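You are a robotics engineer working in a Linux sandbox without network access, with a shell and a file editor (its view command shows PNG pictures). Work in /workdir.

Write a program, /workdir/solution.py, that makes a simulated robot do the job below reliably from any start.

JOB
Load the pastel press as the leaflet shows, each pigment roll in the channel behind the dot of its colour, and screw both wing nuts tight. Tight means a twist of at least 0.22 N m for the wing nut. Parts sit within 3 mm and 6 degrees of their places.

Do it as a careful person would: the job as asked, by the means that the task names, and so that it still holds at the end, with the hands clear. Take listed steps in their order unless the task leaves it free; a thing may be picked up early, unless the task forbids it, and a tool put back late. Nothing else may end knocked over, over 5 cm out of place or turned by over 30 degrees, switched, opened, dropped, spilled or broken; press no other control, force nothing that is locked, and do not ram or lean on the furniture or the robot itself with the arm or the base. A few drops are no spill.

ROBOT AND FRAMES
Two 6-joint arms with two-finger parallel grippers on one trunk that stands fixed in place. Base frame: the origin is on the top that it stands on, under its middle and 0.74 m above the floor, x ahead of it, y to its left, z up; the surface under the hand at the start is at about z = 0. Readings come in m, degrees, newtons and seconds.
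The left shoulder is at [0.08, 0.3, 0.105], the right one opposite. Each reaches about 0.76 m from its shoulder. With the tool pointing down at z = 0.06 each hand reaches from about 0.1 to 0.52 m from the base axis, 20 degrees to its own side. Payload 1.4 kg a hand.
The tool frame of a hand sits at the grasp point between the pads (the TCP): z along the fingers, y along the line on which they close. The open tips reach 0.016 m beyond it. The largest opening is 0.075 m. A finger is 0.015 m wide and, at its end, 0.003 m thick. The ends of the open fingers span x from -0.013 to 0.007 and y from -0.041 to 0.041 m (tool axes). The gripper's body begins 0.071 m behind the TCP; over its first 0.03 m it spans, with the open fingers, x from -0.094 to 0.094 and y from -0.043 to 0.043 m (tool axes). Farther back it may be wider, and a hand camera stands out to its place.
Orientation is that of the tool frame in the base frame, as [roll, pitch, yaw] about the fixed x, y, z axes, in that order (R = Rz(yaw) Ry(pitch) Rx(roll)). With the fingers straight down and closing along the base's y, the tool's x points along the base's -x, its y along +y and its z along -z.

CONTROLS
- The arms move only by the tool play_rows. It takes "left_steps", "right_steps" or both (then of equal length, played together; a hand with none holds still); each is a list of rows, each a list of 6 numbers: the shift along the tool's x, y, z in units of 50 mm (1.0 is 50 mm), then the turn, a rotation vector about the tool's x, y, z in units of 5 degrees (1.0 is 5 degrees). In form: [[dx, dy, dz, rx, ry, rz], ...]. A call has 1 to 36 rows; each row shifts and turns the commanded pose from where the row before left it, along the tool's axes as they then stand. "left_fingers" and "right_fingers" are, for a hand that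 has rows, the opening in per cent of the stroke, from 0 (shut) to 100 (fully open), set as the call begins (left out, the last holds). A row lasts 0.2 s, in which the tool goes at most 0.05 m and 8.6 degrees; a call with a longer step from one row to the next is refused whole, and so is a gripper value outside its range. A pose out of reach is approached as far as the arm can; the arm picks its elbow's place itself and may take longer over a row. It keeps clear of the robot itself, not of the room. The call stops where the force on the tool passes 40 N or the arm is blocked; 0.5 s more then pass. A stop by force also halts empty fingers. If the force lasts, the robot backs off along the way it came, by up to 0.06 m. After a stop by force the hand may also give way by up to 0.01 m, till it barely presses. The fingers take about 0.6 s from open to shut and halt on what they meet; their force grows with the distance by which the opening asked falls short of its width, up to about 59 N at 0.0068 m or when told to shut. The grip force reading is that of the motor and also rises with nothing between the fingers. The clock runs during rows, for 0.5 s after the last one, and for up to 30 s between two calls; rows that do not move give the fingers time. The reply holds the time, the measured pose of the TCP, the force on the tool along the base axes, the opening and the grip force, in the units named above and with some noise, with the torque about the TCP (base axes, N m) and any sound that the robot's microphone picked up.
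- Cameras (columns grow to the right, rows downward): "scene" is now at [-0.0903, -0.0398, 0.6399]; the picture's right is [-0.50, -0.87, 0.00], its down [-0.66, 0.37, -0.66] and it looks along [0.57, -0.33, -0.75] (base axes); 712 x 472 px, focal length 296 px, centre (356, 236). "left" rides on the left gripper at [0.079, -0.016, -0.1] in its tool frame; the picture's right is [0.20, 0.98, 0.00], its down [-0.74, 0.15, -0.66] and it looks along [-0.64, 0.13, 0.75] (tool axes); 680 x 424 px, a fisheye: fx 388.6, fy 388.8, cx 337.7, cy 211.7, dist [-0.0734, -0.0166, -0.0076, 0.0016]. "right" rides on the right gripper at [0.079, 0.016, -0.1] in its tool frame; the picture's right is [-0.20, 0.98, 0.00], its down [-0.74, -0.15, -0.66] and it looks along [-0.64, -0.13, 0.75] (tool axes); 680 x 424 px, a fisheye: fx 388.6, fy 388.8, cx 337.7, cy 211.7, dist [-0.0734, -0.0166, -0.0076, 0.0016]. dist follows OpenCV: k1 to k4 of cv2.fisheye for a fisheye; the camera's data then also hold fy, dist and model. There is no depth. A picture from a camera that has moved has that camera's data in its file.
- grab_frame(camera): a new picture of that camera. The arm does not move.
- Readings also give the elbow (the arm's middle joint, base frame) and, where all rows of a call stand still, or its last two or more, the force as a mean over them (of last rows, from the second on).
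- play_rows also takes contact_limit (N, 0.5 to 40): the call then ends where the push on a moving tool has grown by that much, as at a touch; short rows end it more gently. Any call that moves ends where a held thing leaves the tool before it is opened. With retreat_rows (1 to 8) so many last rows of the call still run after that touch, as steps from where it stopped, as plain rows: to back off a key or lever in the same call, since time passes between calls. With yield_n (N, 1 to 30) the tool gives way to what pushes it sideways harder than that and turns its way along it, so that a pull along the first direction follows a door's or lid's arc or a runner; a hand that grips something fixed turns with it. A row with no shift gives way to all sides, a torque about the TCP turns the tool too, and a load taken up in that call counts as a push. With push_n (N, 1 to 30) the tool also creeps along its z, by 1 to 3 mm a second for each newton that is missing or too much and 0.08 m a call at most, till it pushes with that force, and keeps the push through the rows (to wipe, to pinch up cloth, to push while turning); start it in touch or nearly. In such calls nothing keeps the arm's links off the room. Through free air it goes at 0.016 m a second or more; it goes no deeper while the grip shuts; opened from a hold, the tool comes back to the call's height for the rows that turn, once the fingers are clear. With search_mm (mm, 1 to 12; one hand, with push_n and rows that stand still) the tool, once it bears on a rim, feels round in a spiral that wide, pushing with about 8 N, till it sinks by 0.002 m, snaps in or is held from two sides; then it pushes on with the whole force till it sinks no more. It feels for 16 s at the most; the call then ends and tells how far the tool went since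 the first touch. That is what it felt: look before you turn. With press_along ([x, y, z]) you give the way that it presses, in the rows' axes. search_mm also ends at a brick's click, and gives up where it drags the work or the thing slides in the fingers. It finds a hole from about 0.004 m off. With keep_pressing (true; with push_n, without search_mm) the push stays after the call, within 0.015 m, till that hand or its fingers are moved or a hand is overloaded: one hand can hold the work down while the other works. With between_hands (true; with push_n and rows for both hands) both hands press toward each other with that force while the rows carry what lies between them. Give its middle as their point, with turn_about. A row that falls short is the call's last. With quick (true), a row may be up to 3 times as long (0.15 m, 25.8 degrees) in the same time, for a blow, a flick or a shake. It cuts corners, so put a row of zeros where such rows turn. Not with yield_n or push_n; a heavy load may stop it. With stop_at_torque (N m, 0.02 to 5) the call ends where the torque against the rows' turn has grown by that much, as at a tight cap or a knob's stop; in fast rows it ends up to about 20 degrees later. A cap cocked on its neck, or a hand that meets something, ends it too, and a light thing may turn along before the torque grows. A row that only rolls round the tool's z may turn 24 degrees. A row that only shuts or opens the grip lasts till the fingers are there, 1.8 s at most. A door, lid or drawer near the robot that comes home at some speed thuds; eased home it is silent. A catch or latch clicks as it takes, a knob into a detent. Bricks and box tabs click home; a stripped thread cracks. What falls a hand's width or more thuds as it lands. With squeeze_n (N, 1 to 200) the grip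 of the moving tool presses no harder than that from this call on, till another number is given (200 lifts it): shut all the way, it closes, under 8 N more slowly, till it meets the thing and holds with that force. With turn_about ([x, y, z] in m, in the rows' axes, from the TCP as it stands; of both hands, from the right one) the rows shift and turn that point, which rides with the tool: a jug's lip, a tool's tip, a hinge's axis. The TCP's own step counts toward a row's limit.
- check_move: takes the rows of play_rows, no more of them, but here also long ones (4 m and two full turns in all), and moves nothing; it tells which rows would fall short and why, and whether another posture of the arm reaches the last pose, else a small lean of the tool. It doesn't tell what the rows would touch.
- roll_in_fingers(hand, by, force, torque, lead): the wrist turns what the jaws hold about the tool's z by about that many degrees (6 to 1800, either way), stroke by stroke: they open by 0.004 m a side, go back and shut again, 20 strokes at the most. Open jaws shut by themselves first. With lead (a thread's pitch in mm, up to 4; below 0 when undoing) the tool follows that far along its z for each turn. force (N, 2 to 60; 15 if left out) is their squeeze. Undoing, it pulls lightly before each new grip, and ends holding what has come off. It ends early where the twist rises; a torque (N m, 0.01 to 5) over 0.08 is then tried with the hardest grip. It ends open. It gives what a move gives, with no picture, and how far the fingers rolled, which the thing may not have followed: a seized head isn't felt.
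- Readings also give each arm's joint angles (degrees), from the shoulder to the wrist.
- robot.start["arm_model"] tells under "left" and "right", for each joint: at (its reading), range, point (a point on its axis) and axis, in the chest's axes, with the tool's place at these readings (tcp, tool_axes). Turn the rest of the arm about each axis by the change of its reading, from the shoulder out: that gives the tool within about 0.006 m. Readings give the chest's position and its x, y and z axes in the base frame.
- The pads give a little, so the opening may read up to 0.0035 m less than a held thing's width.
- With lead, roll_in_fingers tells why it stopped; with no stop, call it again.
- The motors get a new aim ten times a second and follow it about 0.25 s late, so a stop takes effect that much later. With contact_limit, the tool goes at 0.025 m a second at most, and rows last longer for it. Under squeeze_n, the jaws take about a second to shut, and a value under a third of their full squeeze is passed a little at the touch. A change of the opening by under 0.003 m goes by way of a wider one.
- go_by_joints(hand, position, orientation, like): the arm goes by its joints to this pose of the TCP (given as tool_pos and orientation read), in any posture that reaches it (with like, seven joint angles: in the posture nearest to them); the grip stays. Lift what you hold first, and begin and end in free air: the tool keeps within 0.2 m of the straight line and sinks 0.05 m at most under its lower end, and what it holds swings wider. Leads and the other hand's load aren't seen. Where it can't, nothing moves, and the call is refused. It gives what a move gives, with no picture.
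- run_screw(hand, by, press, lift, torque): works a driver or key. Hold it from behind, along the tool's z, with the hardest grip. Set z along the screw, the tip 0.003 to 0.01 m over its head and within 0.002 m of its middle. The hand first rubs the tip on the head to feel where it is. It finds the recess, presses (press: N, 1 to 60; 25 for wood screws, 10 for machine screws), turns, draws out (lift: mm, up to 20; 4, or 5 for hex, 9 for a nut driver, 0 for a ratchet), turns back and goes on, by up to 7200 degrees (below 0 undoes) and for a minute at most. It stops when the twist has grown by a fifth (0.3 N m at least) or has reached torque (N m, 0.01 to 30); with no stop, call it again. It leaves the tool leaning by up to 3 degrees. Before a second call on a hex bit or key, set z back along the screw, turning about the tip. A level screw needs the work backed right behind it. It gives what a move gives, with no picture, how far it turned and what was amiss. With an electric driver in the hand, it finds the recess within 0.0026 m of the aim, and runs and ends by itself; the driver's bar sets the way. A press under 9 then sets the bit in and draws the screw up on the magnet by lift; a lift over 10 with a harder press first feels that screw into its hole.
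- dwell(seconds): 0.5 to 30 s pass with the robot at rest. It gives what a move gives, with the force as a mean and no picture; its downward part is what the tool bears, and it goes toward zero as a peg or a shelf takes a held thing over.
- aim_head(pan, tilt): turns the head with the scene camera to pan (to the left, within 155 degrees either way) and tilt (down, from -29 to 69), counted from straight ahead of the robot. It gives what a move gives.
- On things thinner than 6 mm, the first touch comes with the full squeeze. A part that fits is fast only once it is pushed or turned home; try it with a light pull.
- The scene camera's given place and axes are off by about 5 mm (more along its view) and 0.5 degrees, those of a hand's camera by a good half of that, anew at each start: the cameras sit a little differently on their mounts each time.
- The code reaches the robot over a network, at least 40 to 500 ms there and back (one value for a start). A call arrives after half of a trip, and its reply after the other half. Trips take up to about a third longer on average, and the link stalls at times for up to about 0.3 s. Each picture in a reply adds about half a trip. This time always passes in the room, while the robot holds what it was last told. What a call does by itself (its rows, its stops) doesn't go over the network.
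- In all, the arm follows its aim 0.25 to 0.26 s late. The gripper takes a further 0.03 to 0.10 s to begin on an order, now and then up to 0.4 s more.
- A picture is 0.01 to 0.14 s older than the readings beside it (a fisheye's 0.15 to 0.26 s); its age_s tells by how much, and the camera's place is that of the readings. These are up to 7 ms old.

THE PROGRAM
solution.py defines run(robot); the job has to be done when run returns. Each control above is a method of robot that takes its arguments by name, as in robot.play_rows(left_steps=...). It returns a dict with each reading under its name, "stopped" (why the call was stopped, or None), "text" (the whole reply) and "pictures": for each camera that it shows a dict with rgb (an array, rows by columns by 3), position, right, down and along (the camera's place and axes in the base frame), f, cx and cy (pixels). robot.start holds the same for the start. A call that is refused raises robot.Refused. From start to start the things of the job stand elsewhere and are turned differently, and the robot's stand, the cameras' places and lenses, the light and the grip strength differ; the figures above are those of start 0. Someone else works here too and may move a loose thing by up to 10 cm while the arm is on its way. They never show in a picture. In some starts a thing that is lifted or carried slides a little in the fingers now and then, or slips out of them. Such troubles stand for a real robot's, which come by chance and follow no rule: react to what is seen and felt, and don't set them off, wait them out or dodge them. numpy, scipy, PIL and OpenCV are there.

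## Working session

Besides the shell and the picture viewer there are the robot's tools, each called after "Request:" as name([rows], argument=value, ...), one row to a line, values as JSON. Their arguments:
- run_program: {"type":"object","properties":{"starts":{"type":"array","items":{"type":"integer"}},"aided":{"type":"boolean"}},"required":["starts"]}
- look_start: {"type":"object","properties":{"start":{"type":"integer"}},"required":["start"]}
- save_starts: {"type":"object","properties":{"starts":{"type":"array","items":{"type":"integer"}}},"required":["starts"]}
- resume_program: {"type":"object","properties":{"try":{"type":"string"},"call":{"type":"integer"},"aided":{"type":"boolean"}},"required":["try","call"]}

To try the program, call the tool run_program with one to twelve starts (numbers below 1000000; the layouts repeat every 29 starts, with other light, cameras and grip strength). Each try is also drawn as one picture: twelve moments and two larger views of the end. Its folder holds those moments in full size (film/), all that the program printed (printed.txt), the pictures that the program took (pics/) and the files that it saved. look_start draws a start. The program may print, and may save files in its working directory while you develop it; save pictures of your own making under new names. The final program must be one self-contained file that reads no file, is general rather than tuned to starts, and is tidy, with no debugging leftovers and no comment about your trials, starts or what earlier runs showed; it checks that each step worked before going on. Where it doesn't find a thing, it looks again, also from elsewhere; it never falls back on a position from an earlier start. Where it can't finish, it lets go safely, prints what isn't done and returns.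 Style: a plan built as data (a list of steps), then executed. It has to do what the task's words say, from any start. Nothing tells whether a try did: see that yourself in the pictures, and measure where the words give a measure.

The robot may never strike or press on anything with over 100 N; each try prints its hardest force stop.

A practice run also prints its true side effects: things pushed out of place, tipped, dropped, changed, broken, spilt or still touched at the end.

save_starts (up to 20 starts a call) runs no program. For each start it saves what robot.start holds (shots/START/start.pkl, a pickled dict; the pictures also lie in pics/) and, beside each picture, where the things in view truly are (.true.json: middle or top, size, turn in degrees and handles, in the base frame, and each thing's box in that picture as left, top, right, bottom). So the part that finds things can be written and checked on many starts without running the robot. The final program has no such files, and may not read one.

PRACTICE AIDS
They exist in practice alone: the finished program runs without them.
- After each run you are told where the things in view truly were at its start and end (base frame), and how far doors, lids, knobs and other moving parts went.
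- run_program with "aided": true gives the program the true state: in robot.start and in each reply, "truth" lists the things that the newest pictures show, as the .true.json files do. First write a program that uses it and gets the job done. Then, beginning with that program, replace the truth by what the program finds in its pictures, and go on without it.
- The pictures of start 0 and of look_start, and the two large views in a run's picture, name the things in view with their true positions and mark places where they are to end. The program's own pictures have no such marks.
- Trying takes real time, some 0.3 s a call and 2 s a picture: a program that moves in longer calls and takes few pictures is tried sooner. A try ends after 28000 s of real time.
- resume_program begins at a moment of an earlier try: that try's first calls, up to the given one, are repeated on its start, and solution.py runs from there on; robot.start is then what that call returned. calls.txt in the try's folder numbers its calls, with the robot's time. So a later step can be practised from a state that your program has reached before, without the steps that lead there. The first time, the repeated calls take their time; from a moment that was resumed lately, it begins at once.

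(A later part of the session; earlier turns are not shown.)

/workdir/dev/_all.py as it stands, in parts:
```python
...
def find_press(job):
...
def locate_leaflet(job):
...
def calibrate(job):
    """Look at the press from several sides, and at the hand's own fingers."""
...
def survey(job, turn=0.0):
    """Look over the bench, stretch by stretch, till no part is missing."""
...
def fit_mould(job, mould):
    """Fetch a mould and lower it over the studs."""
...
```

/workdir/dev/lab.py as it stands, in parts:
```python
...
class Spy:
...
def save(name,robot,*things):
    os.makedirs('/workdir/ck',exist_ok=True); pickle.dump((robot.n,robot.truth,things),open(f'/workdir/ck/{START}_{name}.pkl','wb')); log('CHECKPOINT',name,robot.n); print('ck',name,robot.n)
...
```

View /workdir/v/a.png

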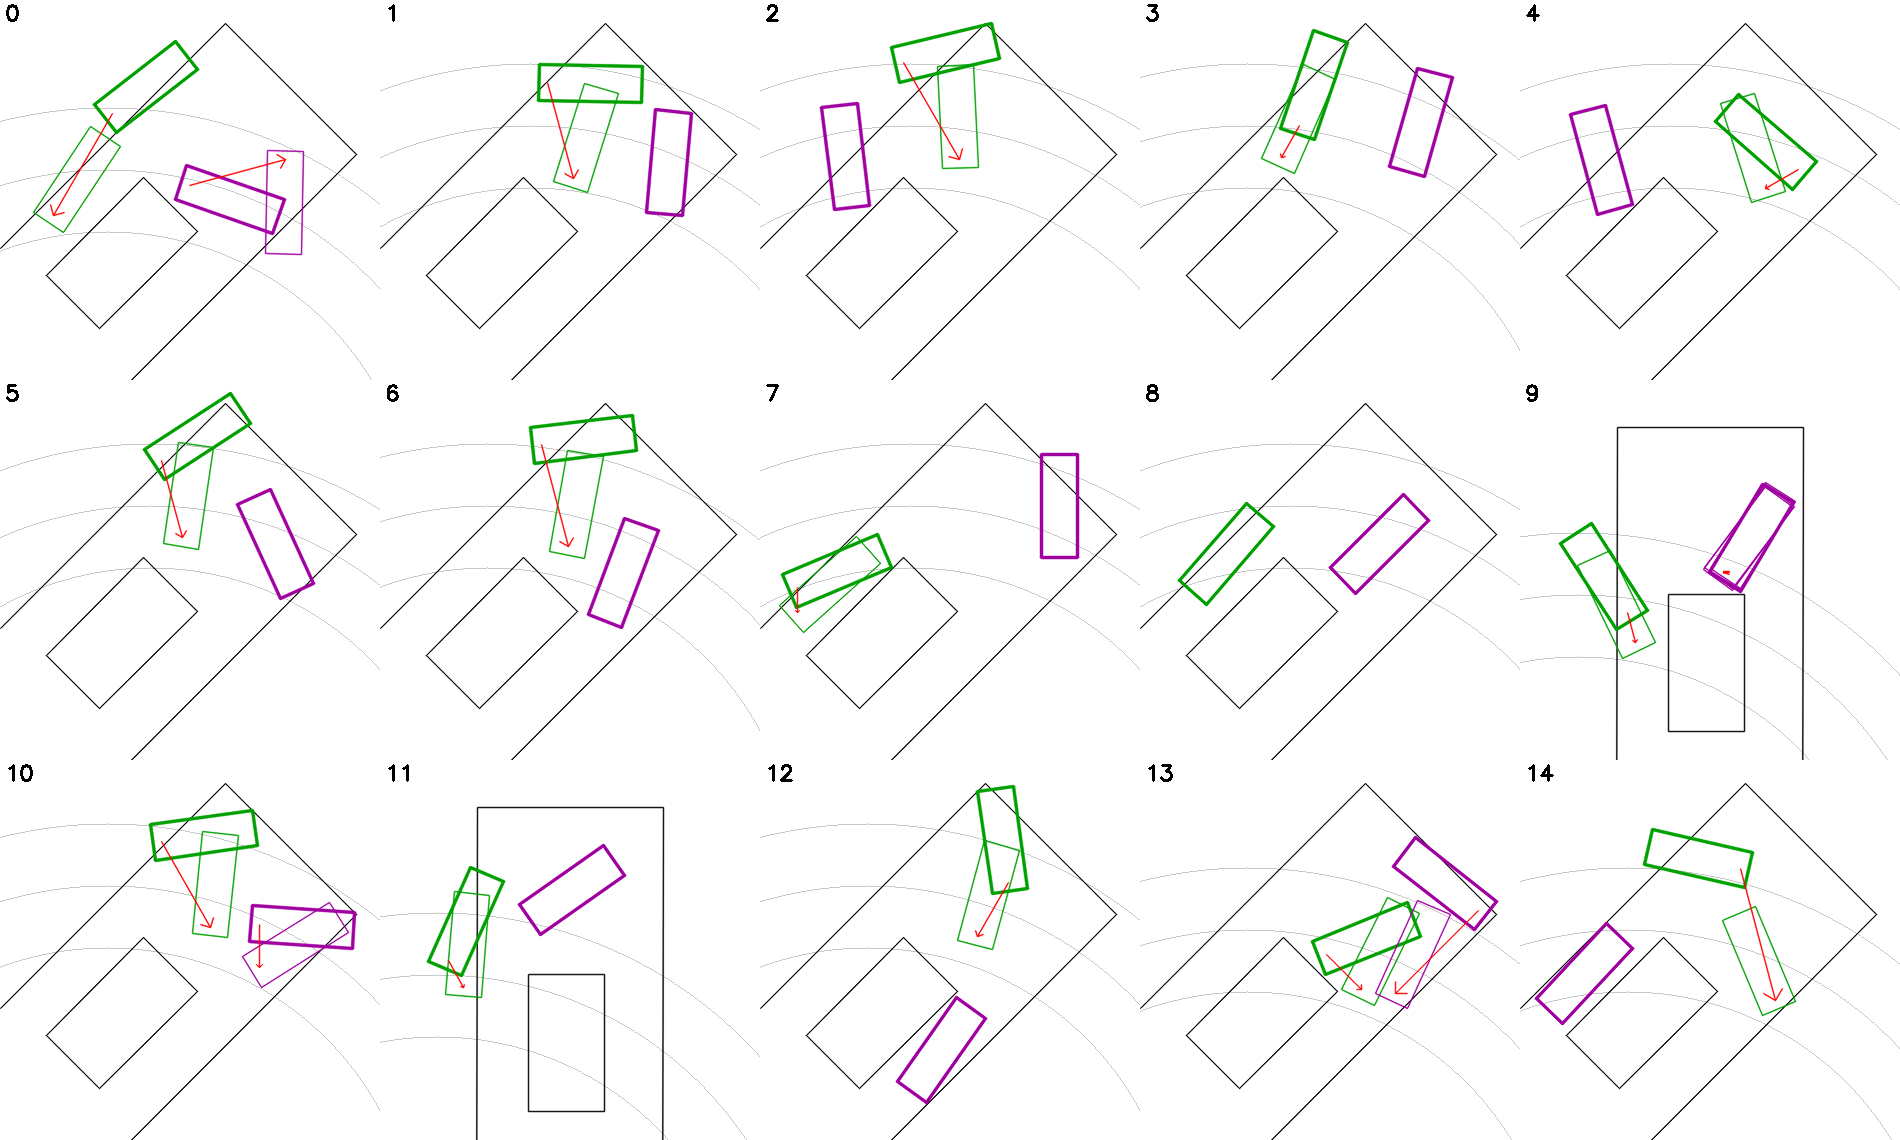

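View /workdir/v/b.png

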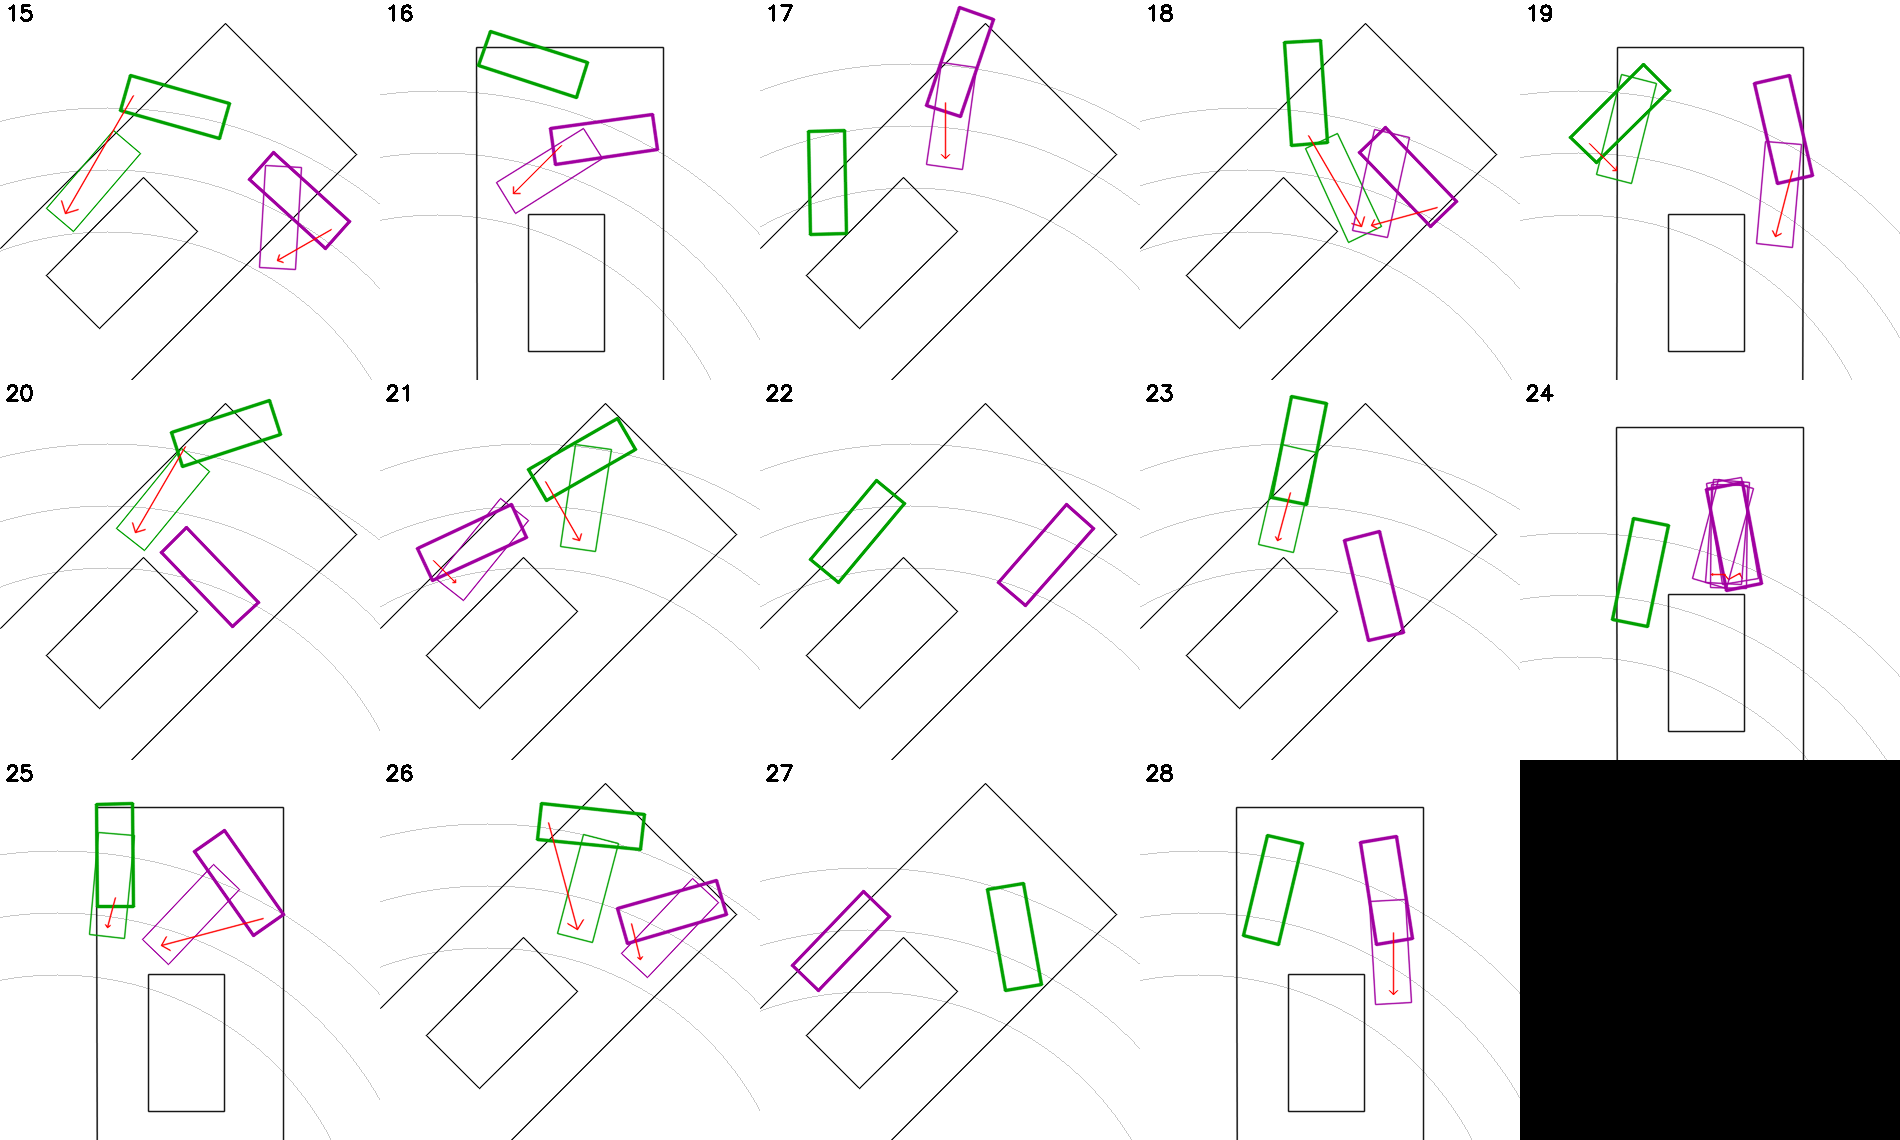

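```bash
cd /workdir; ls src; cat > solution.py <<'EOF'
import sys; sys.path.insert(0,'/workdir/dev')
from lab import *
def run(robot):
    job=Job(Spy(robot)); find_press(job); locate_leaflet(job); calibrate(job); survey(job)
    save('cal',job.robot,job)
    fit_mould(job,job.lower); save('lower',job.robot,job)
EOF
```

```text
00_head.py
10_arm.py
20_view.py
30_shapes.py
35_scene.py
37_parts.py
40_calibration.py
45_room.py
50_hand.py
60_job.py
65_parts.py
70_moulds.py
```

Request:
run_program(starts=[117,118,122,130,131,135,138,142], aided=true)

```text
start 117: the program crashed; ended at 98 s after 37 calls; force stops 0; side effects: none; picture: runs/022_start117/film.png
truly, at the start (base frame, m): lower mould middle [0.728, -0.396, 0.019], turned 89.0 degrees; steel-backed upper mould middle [0.6, -0.523, 0.02], turned 175.0 degrees; blue pigment roll middle [0.242, -0.098, 0.026], turned 135.0 degrees; yellow pigment roll middle [0.203, -0.059, 0.026], turned 135.0 degrees; red pigment roll middle [0.281, -0.136, 0.026], turned 135.0 degrees; wing nut middle [0.351, -0.045, 0.023], turned 135.0 degrees; wing nut middle [0.291, 0.016, 0.023], turned 135.0 degrees; press bed middle [0.455, -0.252, 0.042], turned 135.0 degrees; press work board middle [0.45, -0.257, 0.011], turned 135.0 degrees; leaflet middle [0.282, -0.529, 0.133], turned 140.0 degrees
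truly, at the end (base frame, m): lower mould middle [0.728, -0.396, 0.019], turned 89.0 degrees; steel-backed upper mould middle [0.6, -0.523, 0.02], turned 175.0 degrees; blue pigment roll middle [0.242, -0.098, 0.026], turned 135.0 degrees; yellow pigment roll middle [0.203, -0.059, 0.026], turned 135.0 degrees; red pigment roll middle [0.281, -0.136, 0.026], turned 135.0 degrees; wing nut middle [0.351, -0.045, 0.023], turned 135.0 degrees; wing nut middle [0.291, 0.016, 0.023], turned 135.0 degrees; press work board middle [0.45, -0.257, 0.011], turned 135.0 degrees; press bed middle [0.455, -0.252, 0.042], turned 135.0 degrees; leaflet middle [0.282, -0.529, 0.133], turned 140.0 degrees
Traceback (most recent call last):
  File "solution.py", line 5, in run
    save('cal',job.robot,job)
    ~~~~^^^^^^^^^^^^^^^^^^^^^
  File "/workdir/dev/lab.py", line 26, in save
    os.makedirs('/workdir/ck',exist_ok=True); pickle.dump((robot.n,robot.truth,things),open(f'/workdir/ck/{START}_{name}.pkl','wb')); log('CHECKPOINT',name,robot.n); print('ck',name,robot.n)
                                              ~~~~~~~~~~~^^^^^^^^^^^^^^^^^^^^^^^^^^^^^^^^^^^^^^^^^^^^^^^^^^^^^^^^^^^^^^^^^^^^^^^^^^^
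AttributeError: Can't get local object 'roll_outline.<locals>.shape'

start 118: the program crashed; ended at 72 s after 29 calls; force stops 0; side effects: none; picture: runs/022_start118/film.png
truly, at the start (base frame, m): lower mould middle [0.777, -0.356, 0.018], turned -77.0 degrees; steel-backed upper mould middle [0.61, -0.195, 0.019], turned 7.0 degrees; blue pigment roll middle [0.242, -0.098, 0.026], turned 135.0 degrees; yellow pigment roll middle [0.203, -0.059, 0.026], turned 135.0 degrees; red pigment roll middle [0.281, -0.136, 0.026], turned 135.0 degrees; wing nut middle [0.329, -0.047, 0.023], turned -144.0 degrees; wing nut middle [0.291, 0.016, 0.023], turned 135.0 degrees; press bed middle [0.455, -0.252, 0.042], turned 135.0 degrees; press work board middle [0.45, -0.257, 0.011], turned 135.0 degrees; leaflet middle [0.283, -0.533, 0.133], turned 139.0 degrees
truly, at the end (base frame, m): lower mould middle [0.777, -0.356, 0.018], turned -77.0 degrees; steel-backed upper mould middle [0.61, -0.195, 0.019], turned 7.0 degrees; blue pigment roll middle [0.242, -0.098, 0.026], turned 135.0 degrees; yellow pigment roll middle [0.203, -0.059, 0.026], turned 135.0 degrees; red pigment roll middle [0.281, -0.136, 0.026], turned 135.0 degrees; wing nut middle [0.329, -0.047, 0.023], turned -144.0 degrees; wing nut middle [0.291, 0.016, 0.023], turned 135.0 degrees; press work board middle [0.45, -0.257, 0.011], turned 135.0 degrees; press bed middle [0.455, -0.252, 0.042], turned 135.0 degrees; leaflet middle [0.283, -0.533, 0.133], turned 139.0 degrees
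Traceback (most recent call last):
  File "solution.py", line 5, in run
    save('cal',job.robot,job)
    ~~~~^^^^^^^^^^^^^^^^^^^^^
  File "/workdir/dev/lab.py", line 26, in save
    os.makedirs('/workdir/ck',exist_ok=True); pickle.dump((robot.n,robot.truth,things),open(f'/workdir/ck/{START}_{name}.pkl','wb')); log('CHECKPOINT',name,robot.n); print('ck',name,robot.n)
                                              ~~~~~~~~~~~^^^^^^^^^^^^^^^^^^^^^^^^^^^^^^^^^^^^^^^^^^^^^^^^^^^^^^^^^^^^^^^^^^^^^^^^^^^
AttributeError: Can't get local object 'roll_outline.<locals>.shape'

start 122: the program crashed; ended at 97 s after 38 calls; force stops 0; side effects: none; picture: runs/022_start122/film.png
truly, at the start (base frame, m): lower mould middle [0.767, -0.455, 0.019], turned -83.0 degrees; steel-backed upper mould middle [0.552, -0.519, 0.02], turned 159.0 degrees; blue pigment roll middle [0.242, -0.168, 0.026], turned 135.0 degrees; yellow pigment roll middle [0.203, -0.129, 0.026], turned 135.0 degrees; red pigment roll middle [0.281, -0.207, 0.026], turned 135.0 degrees; wing nut middle [0.351, -0.115, 0.023], turned 135.0 degrees; wing nut middle [0.29, -0.035, 0.023], turned -29.0 degrees; press bed middle [0.455, -0.323, 0.042], turned 135.0 degrees; press work board middle [0.45, -0.327, 0.011], turned 135.0 degrees; leaflet middle [0.242, -0.561, 0.133], turned 138.0 degrees
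truly, at the end (base frame, m): lower mould middle [0.767, -0.455, 0.019], turned -83.0 degrees; steel-backed upper mould middle [0.552, -0.519, 0.02], turned 159.0 degrees; blue pigment roll middle [0.242, -0.168, 0.026], turned 135.0 degrees; yellow pigment roll middle [0.203, -0.129, 0.026], turned 135.0 degrees; red pigment roll middle [0.281, -0.207, 0.026], turned 135.0 degrees; wing nut middle [0.351, -0.115, 0.023], turned 135.0 degrees; wing nut middle [0.29, -0.035, 0.023], turned -29.0 degrees; press work board middle [0.45, -0.327, 0.011], turned 135.0 degrees; press bed middle [0.455, -0.323, 0.042], turned 135.0 degrees; leaflet middle [0.242, -0.561, 0.133], turned 138.0 degrees
Traceback (most recent call last):
  File "solution.py", line 5, in run
    save('cal',job.robot,job)
    ~~~~^^^^^^^^^^^^^^^^^^^^^
  File "/workdir/dev/lab.py", line 26, in save
    os.makedirs('/workdir/ck',exist_ok=True); pickle.dump((robot.n,robot.truth,things),open(f'/workdir/ck/{START}_{name}.pkl','wb')); log('CHECKPOINT',name,robot.n); print('ck',name,robot.n)
                                              ~~~~~~~~~~~^^^^^^^^^^^^^^^^^^^^^^^^^^^^^^^^^^^^^^^^^^^^^^^^^^^^^^^^^^^^^^^^^^^^^^^^^^^
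AttributeError: Can't get local object 'roll_outline.<locals>.shape'

start 130: the program crashed; ended at 122 s after 43 calls; force stops 0; side effects: none; picture: runs/022_start130/film.png
truly, at the start (base frame, m): lower mould middle [0.774, -0.415, 0.019], turned -103.0 degrees; steel-backed upper mould middle [0.589, -0.231, 0.02], turned 137.0 degrees; blue pigment roll middle [0.313, -0.168, 0.026], turned 135.0 degrees; yellow pigment roll middle [0.274, -0.129, 0.026], turned 135.0 degrees; red pigment roll middle [0.351, -0.207, 0.026], turned 135.0 degrees; wing nut middle [0.441, -0.108, 0.023], turned 71.0 degrees; wing nut middle [0.362, -0.055, 0.023], turned 135.0 degrees; press work board middle [0.521, -0.327, 0.011], turned 135.0 degrees; press bed middle [0.525, -0.323, 0.042], turned 135.0 degrees; leaflet middle [0.26, -0.514, 0.133], turned 138.0 degrees
truly, at the end (base frame, m): lower mould middle [0.774, -0.415, 0.019], turned -103.0 degrees; steel-backed upper mould middle [0.589, -0.231, 0.02], turned 137.0 degrees; blue pigment roll middle [0.313, -0.168, 0.026], turned 135.0 degrees; yellow pigment roll middle [0.274, -0.129, 0.026], turned 135.0 degrees; red pigment roll middle [0.351, -0.207, 0.026], turned 135.0 degrees; wing nut middle [0.441, -0.108, 0.023], turned 71.0 degrees; wing nut middle [0.362, -0.055, 0.023], turned 135.0 degrees; leaflet middle [0.26, -0.514, 0.133], turned 138.0 degrees; press work board middle [0.521, -0.327, 0.011], turned 135.0 degrees; press bed middle [0.525, -0.323, 0.042], turned 135.0 degrees
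Traceback (most recent call last):
  File "solution.py", line 5, in run
    save('cal',job.robot,job)
    ~~~~^^^^^^^^^^^^^^^^^^^^^
  File "/workdir/dev/lab.py", line 26, in save
    os.makedirs('/workdir/ck',exist_ok=True); pickle.dump((robot.n,robot.truth,things),open(f'/workdir/ck/{START}_{name}.pkl','wb')); log('CHECKPOINT',name,robot.n); print('ck',name,robot.n)
                                              ~~~~~~~~~~~^^^^^^^^^^^^^^^^^^^^^^^^^^^^^^^^^^^^^^^^^^^^^^^^^^^^^^^^^^^^^^^^^^^^^^^^^^^
AttributeError: Can't get local object 'roll_outline.<locals>.shape'

start 131: the program crashed; ended at 95 s after 35 calls; force stops 0; side effects: none; picture: runs/022_start131/film.png
truly, at the start (base frame, m): lower mould middle [0.761, -0.409, 0.019], turned 74.0 degrees; steel-backed upper mould middle [0.61, -0.61, 0.02], turned -132.0 degrees; blue pigment roll middle [0.313, -0.168, 0.026], turned 135.0 degrees; yellow pigment roll middle [0.274, -0.129, 0.026], turned 135.0 degrees; red pigment roll middle [0.347, -0.171, 0.026], turned -138.0 degrees; wing nut middle [0.426, -0.094, 0.023], turned -26.0 degrees; wing nut middle [0.362, -0.055, 0.023], turned 135.0 degrees; press work board middle [0.521, -0.327, 0.011], turned 135.0 degrees; press bed middle [0.525, -0.323, 0.042], turned 135.0 degrees; leaflet middle [0.277, -0.504, 0.133], turned 131.0 degrees
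truly, at the end (base frame, m): lower mould middle [0.761, -0.409, 0.019], turned 74.0 degrees; steel-backed upper mould middle [0.61, -0.61, 0.02], turned -132.0 degrees; blue pigment roll middle [0.313, -0.168, 0.026], turned 135.0 degrees; yellow pigment roll middle [0.274, -0.129, 0.026], turned 135.0 degrees; red pigment roll middle [0.347, -0.171, 0.026], turned -138.0 degrees; wing nut middle [0.426, -0.094, 0.023], turned -26.0 degrees; wing nut middle [0.362, -0.055, 0.023], turned 135.0 degrees; leaflet middle [0.277, -0.504, 0.133], turned 131.0 degrees; press work board middle [0.521, -0.327, 0.011], turned 135.0 degrees; press bed middle [0.525, -0.323, 0.042], turned 135.0 degrees
Traceback (most recent call last):
  File "solution.py", line 5, in run
    save('cal',job.robot,job)
    ~~~~^^^^^^^^^^^^^^^^^^^^^
  File "/workdir/dev/lab.py", line 26, in save
    os.makedirs('/workdir/ck',exist_ok=True); pickle.dump((robot.n,robot.truth,things),open(f'/workdir/ck/{START}_{name}.pkl','wb')); log('CHECKPOINT',name,robot.n); print('ck',name,robot.n)
                                              ~~~~~~~~~~~^^^^^^^^^^^^^^^^^^^^^^^^^^^^^^^^^^^^^^^^^^^^^^^^^^^^^^^^^^^^^^^^^^^^^^^^^^^
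AttributeError: Can't get local object 'roll_outline.<locals>.shape'

start 135: the program crashed; ended at 82 s after 31 calls; force stops 0; side effects: none; picture: runs/022_start135/film.png
truly, at the start (base frame, m): lower mould middle [0.723, 0.232, 0.019], turned 135.0 degrees; steel-backed upper mould middle [0.698, -0.031, 0.02], turned 13.0 degrees; blue pigment roll middle [0.19, 0.063, 0.026], turned 180.0 degrees; yellow pigment roll middle [0.135, 0.067, 0.026], turned 180.0 degrees; red pigment roll middle [0.244, 0.059, 0.026], turned -180.0 degrees; wing nut middle [0.23, 0.167, 0.023], turned 180.0 degrees; wing nut middle [0.145, 0.167, 0.023], turned 180.0 degrees; press bed middle [0.45, 0.093, 0.042], turned 180.0 degrees; press work board middle [0.45, 0.087, 0.011], turned 180.0 degrees; leaflet middle [0.254, -0.111, 0.14], turned 174.0 degrees
truly, at the end (base frame, m): lower mould middle [0.723, 0.232, 0.019], turned 135.0 degrees; steel-backed upper mould middle [0.698, -0.031, 0.02], turned 13.0 degrees; blue pigment roll middle [0.19, 0.063, 0.026], turned 180.0 degrees; yellow pigment roll middle [0.135, 0.067, 0.026], turned 180.0 degrees; red pigment roll middle [0.244, 0.059, 0.026], turned -180.0 degrees; wing nut middle [0.23, 0.167, 0.023], turned 180.0 degrees; wing nut middle [0.145, 0.167, 0.023], turned 180.0 degrees; leaflet middle [0.254, -0.111, 0.14], turned 174.0 degrees; press work board middle [0.45, 0.087, 0.011], turned 180.0 degrees; press bed middle [0.45, 0.093, 0.042], turned 180.0 degrees
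Traceback (most recent call last):
  File "solution.py", line 5, in run
    save('cal',job.robot,job)
    ~~~~^^^^^^^^^^^^^^^^^^^^^
  File "/workdir/dev/lab.py", line 26, in save
    os.makedirs('/workdir/ck',exist_ok=True); pickle.dump((robot.n,robot.truth,things),open(f'/workdir/ck/{START}_{name}.pkl','wb')); log('CHECKPOINT',name,robot.n); print('ck',name,robot.n)
                                              ~~~~~~~~~~~^^^^^^^^^^^^^^^^^^^^^^^^^^^^^^^^^^^^^^^^^^^^^^^^^^^^^^^^^^^^^^^^^^^^^^^^^^^
AttributeError: Can't get local object 'roll_outline.<locals>.shape'

start 138: the program crashed; ended at 9 s after 5 calls; force stops 1, the hardest at 40 N; side effects: none; picture: runs/022_start138/film.png
truly, at the start (base frame, m): lower mould middle [0.618, -0.214, 0.019], turned -40.0 degrees; steel-backed upper mould middle [0.58, -0.518, 0.02], turned 139.0 degrees; blue pigment roll middle [0.242, -0.098, 0.026], turned 135.0 degrees; yellow pigment roll middle [0.203, -0.059, 0.026], turned 135.0 degrees; red pigment roll middle [0.281, -0.136, 0.026], turned 135.0 degrees; wing nut middle [0.351, -0.045, 0.023], turned 135.0 degrees; wing nut middle [0.291, 0.016, 0.023], turned 135.0 degrees; leaflet middle [0.281, -0.492, 0.133], turned 129.0 degrees
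truly, at the end (base frame, m): lower mould middle [0.618, -0.214, 0.019], turned -40.0 degrees; steel-backed upper mould middle [0.58, -0.518, 0.02], turned 139.0 degrees; blue pigment roll middle [0.242, -0.098, 0.026], turned 135.0 degrees; yellow pigment roll middle [0.203, -0.059, 0.026], turned 135.0 degrees; red pigment roll middle [0.281, -0.136, 0.026], turned 135.0 degrees; wing nut middle [0.351, -0.045, 0.023], turned 135.0 degrees; wing nut middle [0.291, 0.016, 0.023], turned 135.0 degrees; leaflet middle [0.281, -0.492, 0.133], turned 129.0 degrees
Traceback (most recent call last):
  File "solution.py", line 4, in run
    job=Job(Spy(robot)); find_press(job); locate_leaflet(job); calibrate(job); survey(job)
                                          ~~~~~~~~~~~~~~^^^^^
  File "/workdir/dev/_all.py", line 1381, in locate_leaflet
    perch(job, swing)
    ~~~~~^^^^^^^^^^^^
  File "/workdir/dev/_all.py", line 1363, in perch
    hand.run(max(options)[2])
    ~~~~~~~~^^^^^^^^^^^^^^^^^
  File "/workdir/dev/_all.py", line 1138, in run
    self._play(commands + [commands[-1]] * 2 + [rest + 0.2 * push * self.FRICTION], **options)
    ~~~~~~~~~~^^^^^^^^^^^^^^^^^^^^^^^^^^^^^^^^^^^^^^^^^^^^^^^^^^^^^^^^^^^^^^^^^^^^^^^^^^^^^^^^
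  File "/workdir/dev/_all.py", line 1121, in _play
    self._take(self.robot.play_rows(**{self.side + "_steps": rows[first:first + 36]}, **options))
    ~~~~~~~~~~^^^^^^^^^^^^^^^^^^^^^^^^^^^^^^^^^^^^^^^^^^^^^^^^^^^^^^^^^^^^^^^^^^^^^^^^^^^^^^^^^^^
  File "/workdir/dev/_all.py", line 1105, in _take
    raise Trouble(f"the arm stopped ({reply['stopped']})")
dv.Trouble: the arm stopped (stopped in row 10 (right hand): the force on the tool passed its limit at 40 N (the readings are from after the stop); the commanded pose is now the measured one)

start 142: the program crashed; ended at 98 s after 40 calls; force stops 0; side effects: none; picture: runs/022_start142/film.png
truly, at the start (base frame, m): lower mould middle [0.755, -0.467, 0.019], turned -96.0 degrees; steel-backed upper mould middle [0.618, -0.598, 0.02], turned 106.0 degrees; blue pigment roll middle [0.242, -0.168, 0.026], turned 135.0 degrees; yellow pigment roll middle [0.203, -0.129, 0.026], turned 135.0 degrees; red pigment roll middle [0.281, -0.207, 0.026], turned 135.0 degrees; wing nut middle [0.351, -0.115, 0.023], turned 135.0 degrees; wing nut middle [0.291, -0.055, 0.023], turned 135.0 degrees; press bed middle [0.455, -0.323, 0.042], turned 135.0 degrees; press work board middle [0.45, -0.327, 0.011], turned 135.0 degrees; leaflet middle [0.208, -0.539, 0.133], turned 133.0 degrees
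truly, at the end (base frame, m): lower mould middle [0.755, -0.467, 0.019], turned -96.0 degrees; steel-backed upper mould middle [0.618, -0.598, 0.02], turned 106.0 degrees; blue pigment roll middle [0.242, -0.168, 0.026], turned 135.0 degrees; yellow pigment roll middle [0.203, -0.129, 0.026], turned 135.0 degrees; red pigment roll middle [0.281, -0.207, 0.026], turned 135.0 degrees; wing nut middle [0.291, -0.055, 0.023], turned 135.0 degrees; press work board middle [0.45, -0.327, 0.011], turned 135.0 degrees; leaflet middle [0.208, -0.539, 0.133], turned 133.0 degrees; press bed middle [0.455, -0.323, 0.042], turned 135.0 degrees
Traceback (most recent call last):
  File "solution.py", line 5, in run
    save('cal',job.robot,job)
    ~~~~^^^^^^^^^^^^^^^^^^^^^
  File "/workdir/dev/lab.py", line 26, in save
    os.makedirs('/workdir/ck',exist_ok=True); pickle.dump((robot.n,robot.truth,things),open(f'/workdir/ck/{START}_{name}.pkl','wb')); log('CHECKPOINT',name,robot.n); print('ck',name,robot.n)
                                              ~~~~~~~~~~~^^^^^^^^^^^^^^^^^^^^^^^^^^^^^^^^^^^^^^^^^^^^^^^^^^^^^^^^^^^^^^^^^^^^^^^^^^^
AttributeError: Can't get local object 'roll_outline.<locals>.shape'
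```

```bash
cd /workdir; ls; ls src dev; wc -l src/*.py; cat solution.py; cat src/00_head.py src/10_arm.py
```

```text
ck
dev
pics
runs
shots
solution.py
src
start0
v
dev:
__pycache__
_all.py
a.py
ba.py
cal1.pkl
cal1.py
cal2.py
cam.py
crop.py
dbg.py
det.py
dv.py
edge.py
ex.py
fing.py
fing2.py
fing3.pkl
fing3.py
fing4.py
kin.py
lab.py
lay.py
plan.py
plotlay.py
replay.pkl
replay.py
sh.py
sheet.py

src:
00_head.py
10_arm.py
20_view.py
30_shapes.py
35_scene.py
37_parts.py
40_calibration.py
45_room.py
50_hand.py
60_job.py
65_parts.py
70_moulds.py
  134 src/00_head.py
   87 src/10_arm.py
  270 src/20_view.py
  131 src/30_shapes.py
  106 src/35_scene.py
  115 src/37_parts.py
   91 src/40_calibration.py
   59 src/45_room.py
  219 src/50_hand.py
  240 src/60_job.py
   96 src/65_parts.py
  176 src/70_moulds.py
 1724 total
import sys; sys.path.insert(0,'/workdir/dev')
from lab import *
def run(robot):
    job=Job(Spy(robot)); find_press(job); locate_leaflet(job); calibrate(job); survey(job)
    save('cal',job.robot,job)
    fit_mould(job,job.lower); save('lower',job.robot,job)
"""Load the pastel press: lower mould, three pigment rolls, upper mould, two wing nuts.

The arm's readings are some millimetres and degrees off, so the working hand first calibrates
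itself against the press with its own camera, and every part is placed by what that camera sees.
Lengths are in metres and angles in radians unless a name or a comment says otherwise.
"""
from dataclasses import dataclass
from functools import cache, cached_property

import cv2
import numpy as np
from scipy.optimize import least_squares
from scipy.spatial.transform import Rotation

MM = 0.001
DEG = np.pi / 180
UP = np.array([0.0, 0.0, 1.0])


class Trouble(Exception):
    """A step did not work."""


# ------------------------------------------------------------------------------------ geometry

def rotation(vector):
    return cv2.Rodrigues(np.asarray(vector, float))[0]


def rotation_vector(R):
    w = np.array([R[2, 1] - R[1, 2], R[0, 2] - R[2, 0], R[1, 0] - R[0, 1]]) / 2
    sine = np.linalg.norm(w)
    angle = np.arctan2(sine, (np.trace(R) - 1) / 2)
    if angle > 3.1:
        return cv2.Rodrigues(R)[0].ravel()
    return w * (angle / sine if sine > 1e-9 else 1.0)


def about_x(angle):
    c, s = np.cos(angle), np.sin(angle)
    return np.array([[1, 0, 0], [0, c, -s], [0, s, c]])


def about_y(angle):
    c, s = np.cos(angle), np.sin(angle)
    return np.array([[c, 0, s], [0, 1, 0], [-s, 0, c]])


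def about_z(angle):
    c, s = np.cos(angle), np.sin(angle)
    return np.array([[c, -s, 0], [s, c, 0], [0, 0, 1]])


def pose(R=None, p=(0, 0, 0)):
    T = np.eye(4)
    if R is not None:
        T[:3, :3] = R
    T[:3, 3] = p
    return T


def flat_pose(x, y, yaw, z=0.0):
    return pose(about_z(yaw), (x, y, z))


def shift(x=0.0, y=0.0, z=0.0):
    return pose(None, (x, y, z))


def inverse(T):
    return pose(T[:3, :3].T, -T[:3, :3].T @ T[:3, 3])


def apply(T, points):
    return np.asarray(points, float) @ T[:3, :3].T + T[:3, 3]


def twist(six):
    """The pose of a shift (first three numbers) and a rotation vector (last three)."""
    return pose(rotation(six[3:]), six[:3])


def untwist(T):
    return np.concatenate([T[:3, 3], rotation_vector(T[:3, :3])])


def between(A, B, part):
    return A @ twist(untwist(inverse(A) @ B) * part)


def raised(T, height):
    return shift(z=height) @ T


def squared_up(M):
    u, _, vt = np.linalg.svd(np.asarray(M, float))
    return u @ vt


def unit(v):
    v = np.asarray(v, float)
    return v / (np.linalg.norm(v, axis=-1, keepdims=True) + 1e-12)


def cross(a, b):
    return np.array([a[1] * b[2] - a[2] * b[1], a[2] * b[0] - a[0] * b[2], a[0] * b[1] - a[1] * b[0]])


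def wrap(angle, period=2 * np.pi):
    return (angle + period / 2) % period - period / 2


def yaw_of(T):
    return np.arctan2(T[1, 0], T[0, 0])


def tilt_of(T):
    return np.arccos(np.clip(T[2, 2], -1, 1))


def levelled(place):
    return flat_pose(*place[:2, 3], yaw_of(place), place[2, 3])


def spread(shifts_mm, turns_deg):
    """The covariance of a pose with these standard deviations along and about its axes."""
    return np.diag(np.concatenate([np.multiply(shifts_mm, MM), np.multiply(turns_deg, DEG)]) ** 2)


def pointing(heading, lean=0.0, roll=0.0):
    """Tool axes: fingers down but leaning towards `heading`, then rolled about themselves."""
    return about_z(heading) @ about_y(-lean) @ np.diag([-1.0, 1.0, -1.0]) @ about_z(roll)


# ---------------------------------------------------------------------------------- kinematics

class Arm:
    """The six joints of one arm, from the robot's own model of it."""

    JOINTS = [0, 1, 3, 4, 5, 6]
    MARGIN = np.array([3, 3, 8, 3, 6, 3]) * DEG

    def __init__(self, start, side):
        model, chest = start["arm_model"][side], np.array(start["chest position"])
        self.rest = np.array(model["at"])[self.JOINTS] * DEG
        self.low, self.high = np.array(model["range"])[self.JOINTS].T * DEG
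        self.points = np.array(model["point"])[self.JOINTS] + chest
        self.axes = unit(np.array(model["axis"])[self.JOINTS])
        self.rest_tool = pose(squared_up(np.array(model["tool_axes"]).T), model["tcp"] + chest)
        self.skews = [np.cross(np.eye(3), axis) for axis in self.axes]
        self.foot = self.points[0, :2]

        p, a = self.points, self.axes
        wrist = p[5] + a[5] * (a[5] @ (p[4] - p[5]))
        self.wrist = apply(inverse(self.rest_tool), wrist)
        _, heading, out, side_axis, ahead, below = self._wrist_axes(self.rest_tool)
        self.shoulder = np.array([(p[1] - p[0]) @ out, p[1, 2]])
        self.upper_arm = np.linalg.norm(np.cross(p[2] - p[1], side_axis))
        self.forearm = np.linalg.norm(np.cross(p[3] - p[2], side_axis))
        self.wrist_link = np.array([(wrist - p[3]) @ ahead, (wrist - p[3]) @ below])
        own_axes = [UP, side_axis, side_axis, side_axis, ahead, self.rest_tool[:3, 2]]
        self.signs = np.sign([axis @ own for axis, own in zip(a, own_axes)])
        self.rest_angles = self._angles(self.rest_tool)[0]

    def _wrist_axes(self, tool):
        wrist = apply(tool, self.wrist)
        heading = np.arctan2(wrist[1] - self.foot[1], wrist[0] - self.foot[0])
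        out = np.array([np.cos(heading), np.sin(heading), 0.0])
        side_axis = np.array([-out[1], out[0], 0.0])
        ahead = unit(cross(tool[:3, 2], side_axis))
        return wrist, heading, out, side_axis, ahead, cross(side_axis, ahead)

    def _angles(self, tool):
        wrist, heading, out, _, ahead, below = self._wrist_axes(tool)
        end = wrist - self.wrist_link[0] * ahead - self.wrist_link[1] * below
        r, z = (end[:2] - self.foot) @ out[:2] - self.shoulder[0], end[2] - self.shoulder[1]
        a, b, span = self.upper_arm, self.forearm, np.hypot(r, z)
        elbow = np.arccos(np.clip((span ** 2 - a * a - b * b) / (2 * a * b), -1, 1))
        shoulder = np.arctan2(-z, r) - np.arctan2(b * np.sin(elbow), a + b * np.cos(elbow))
        pitch = np.arctan2(-ahead[2], ahead @ out)
        back, along = -tool[:3, 0], tool[:3, 2]
        sway = np.arctan2(cross(below, along) @ ahead, below @ along)
        roll = np.arctan2(cross(ahead, back) @ along, ahead @ back)
        angles = np.array([heading, shoulder, elbow, pitch - shoulder - elbow, sway, roll])
        return angles, max(0.0, span - a - b)

    def solve(self, tool):
        """The joint angles for a tool pose, and by how much the arm is too short for it."""
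        angles, short = self._angles(tool)
        return self.rest + self.signs * wrap(angles - self.rest_angles), short

    def chain(self, q):
        """The tool pose at these joint angles, and each joint's place and axis."""
        R, t, places, axes = np.eye(3), np.zeros(3), [], []
        for point, axis, K, turn in zip(self.points, self.axes, self.skews, q - self.rest):
            places.append(R @ point + t)
            axes.append(R @ axis)
            step = np.eye(3) + np.sin(turn) * K + (1 - np.cos(turn)) * K @ K
            t = t + R @ (point - step @ point)
            R = R @ step
        return pose(R, t) @ self.rest_tool, np.array(places), np.array(axes)

    def tool(self, q):
        return self.chain(q)[0]

    def weight_torques(self, q):
        """Roughly what each joint bears of the arm's own weight, in N m."""
        tool, p, axes = self.chain(q)
        masses = [(1, 1.4, (p[1] + p[2]) / 2), (2, 1.0, (p[2] + p[3]) / 2), (3, 0.4, p[4]),
                  (5, 0.9, apply(tool, (-0.04, 0, -0.11)))]
        torques = np.zeros(6)
        for last, mass, centre in masses:
            lever = centre - p[:last + 1]
            torques[:last + 1] -= 9.81 * mass * (axes[:last + 1, 0] * lever[:, 1] - axes[:last + 1, 1] * lever[:, 0])
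        return torques

    def room(self, q):
        """How far the joints are from their usable ends; below zero when one is beyond."""
        return float(np.min(np.minimum(q - self.low, self.high - q) - self.MARGIN))
```

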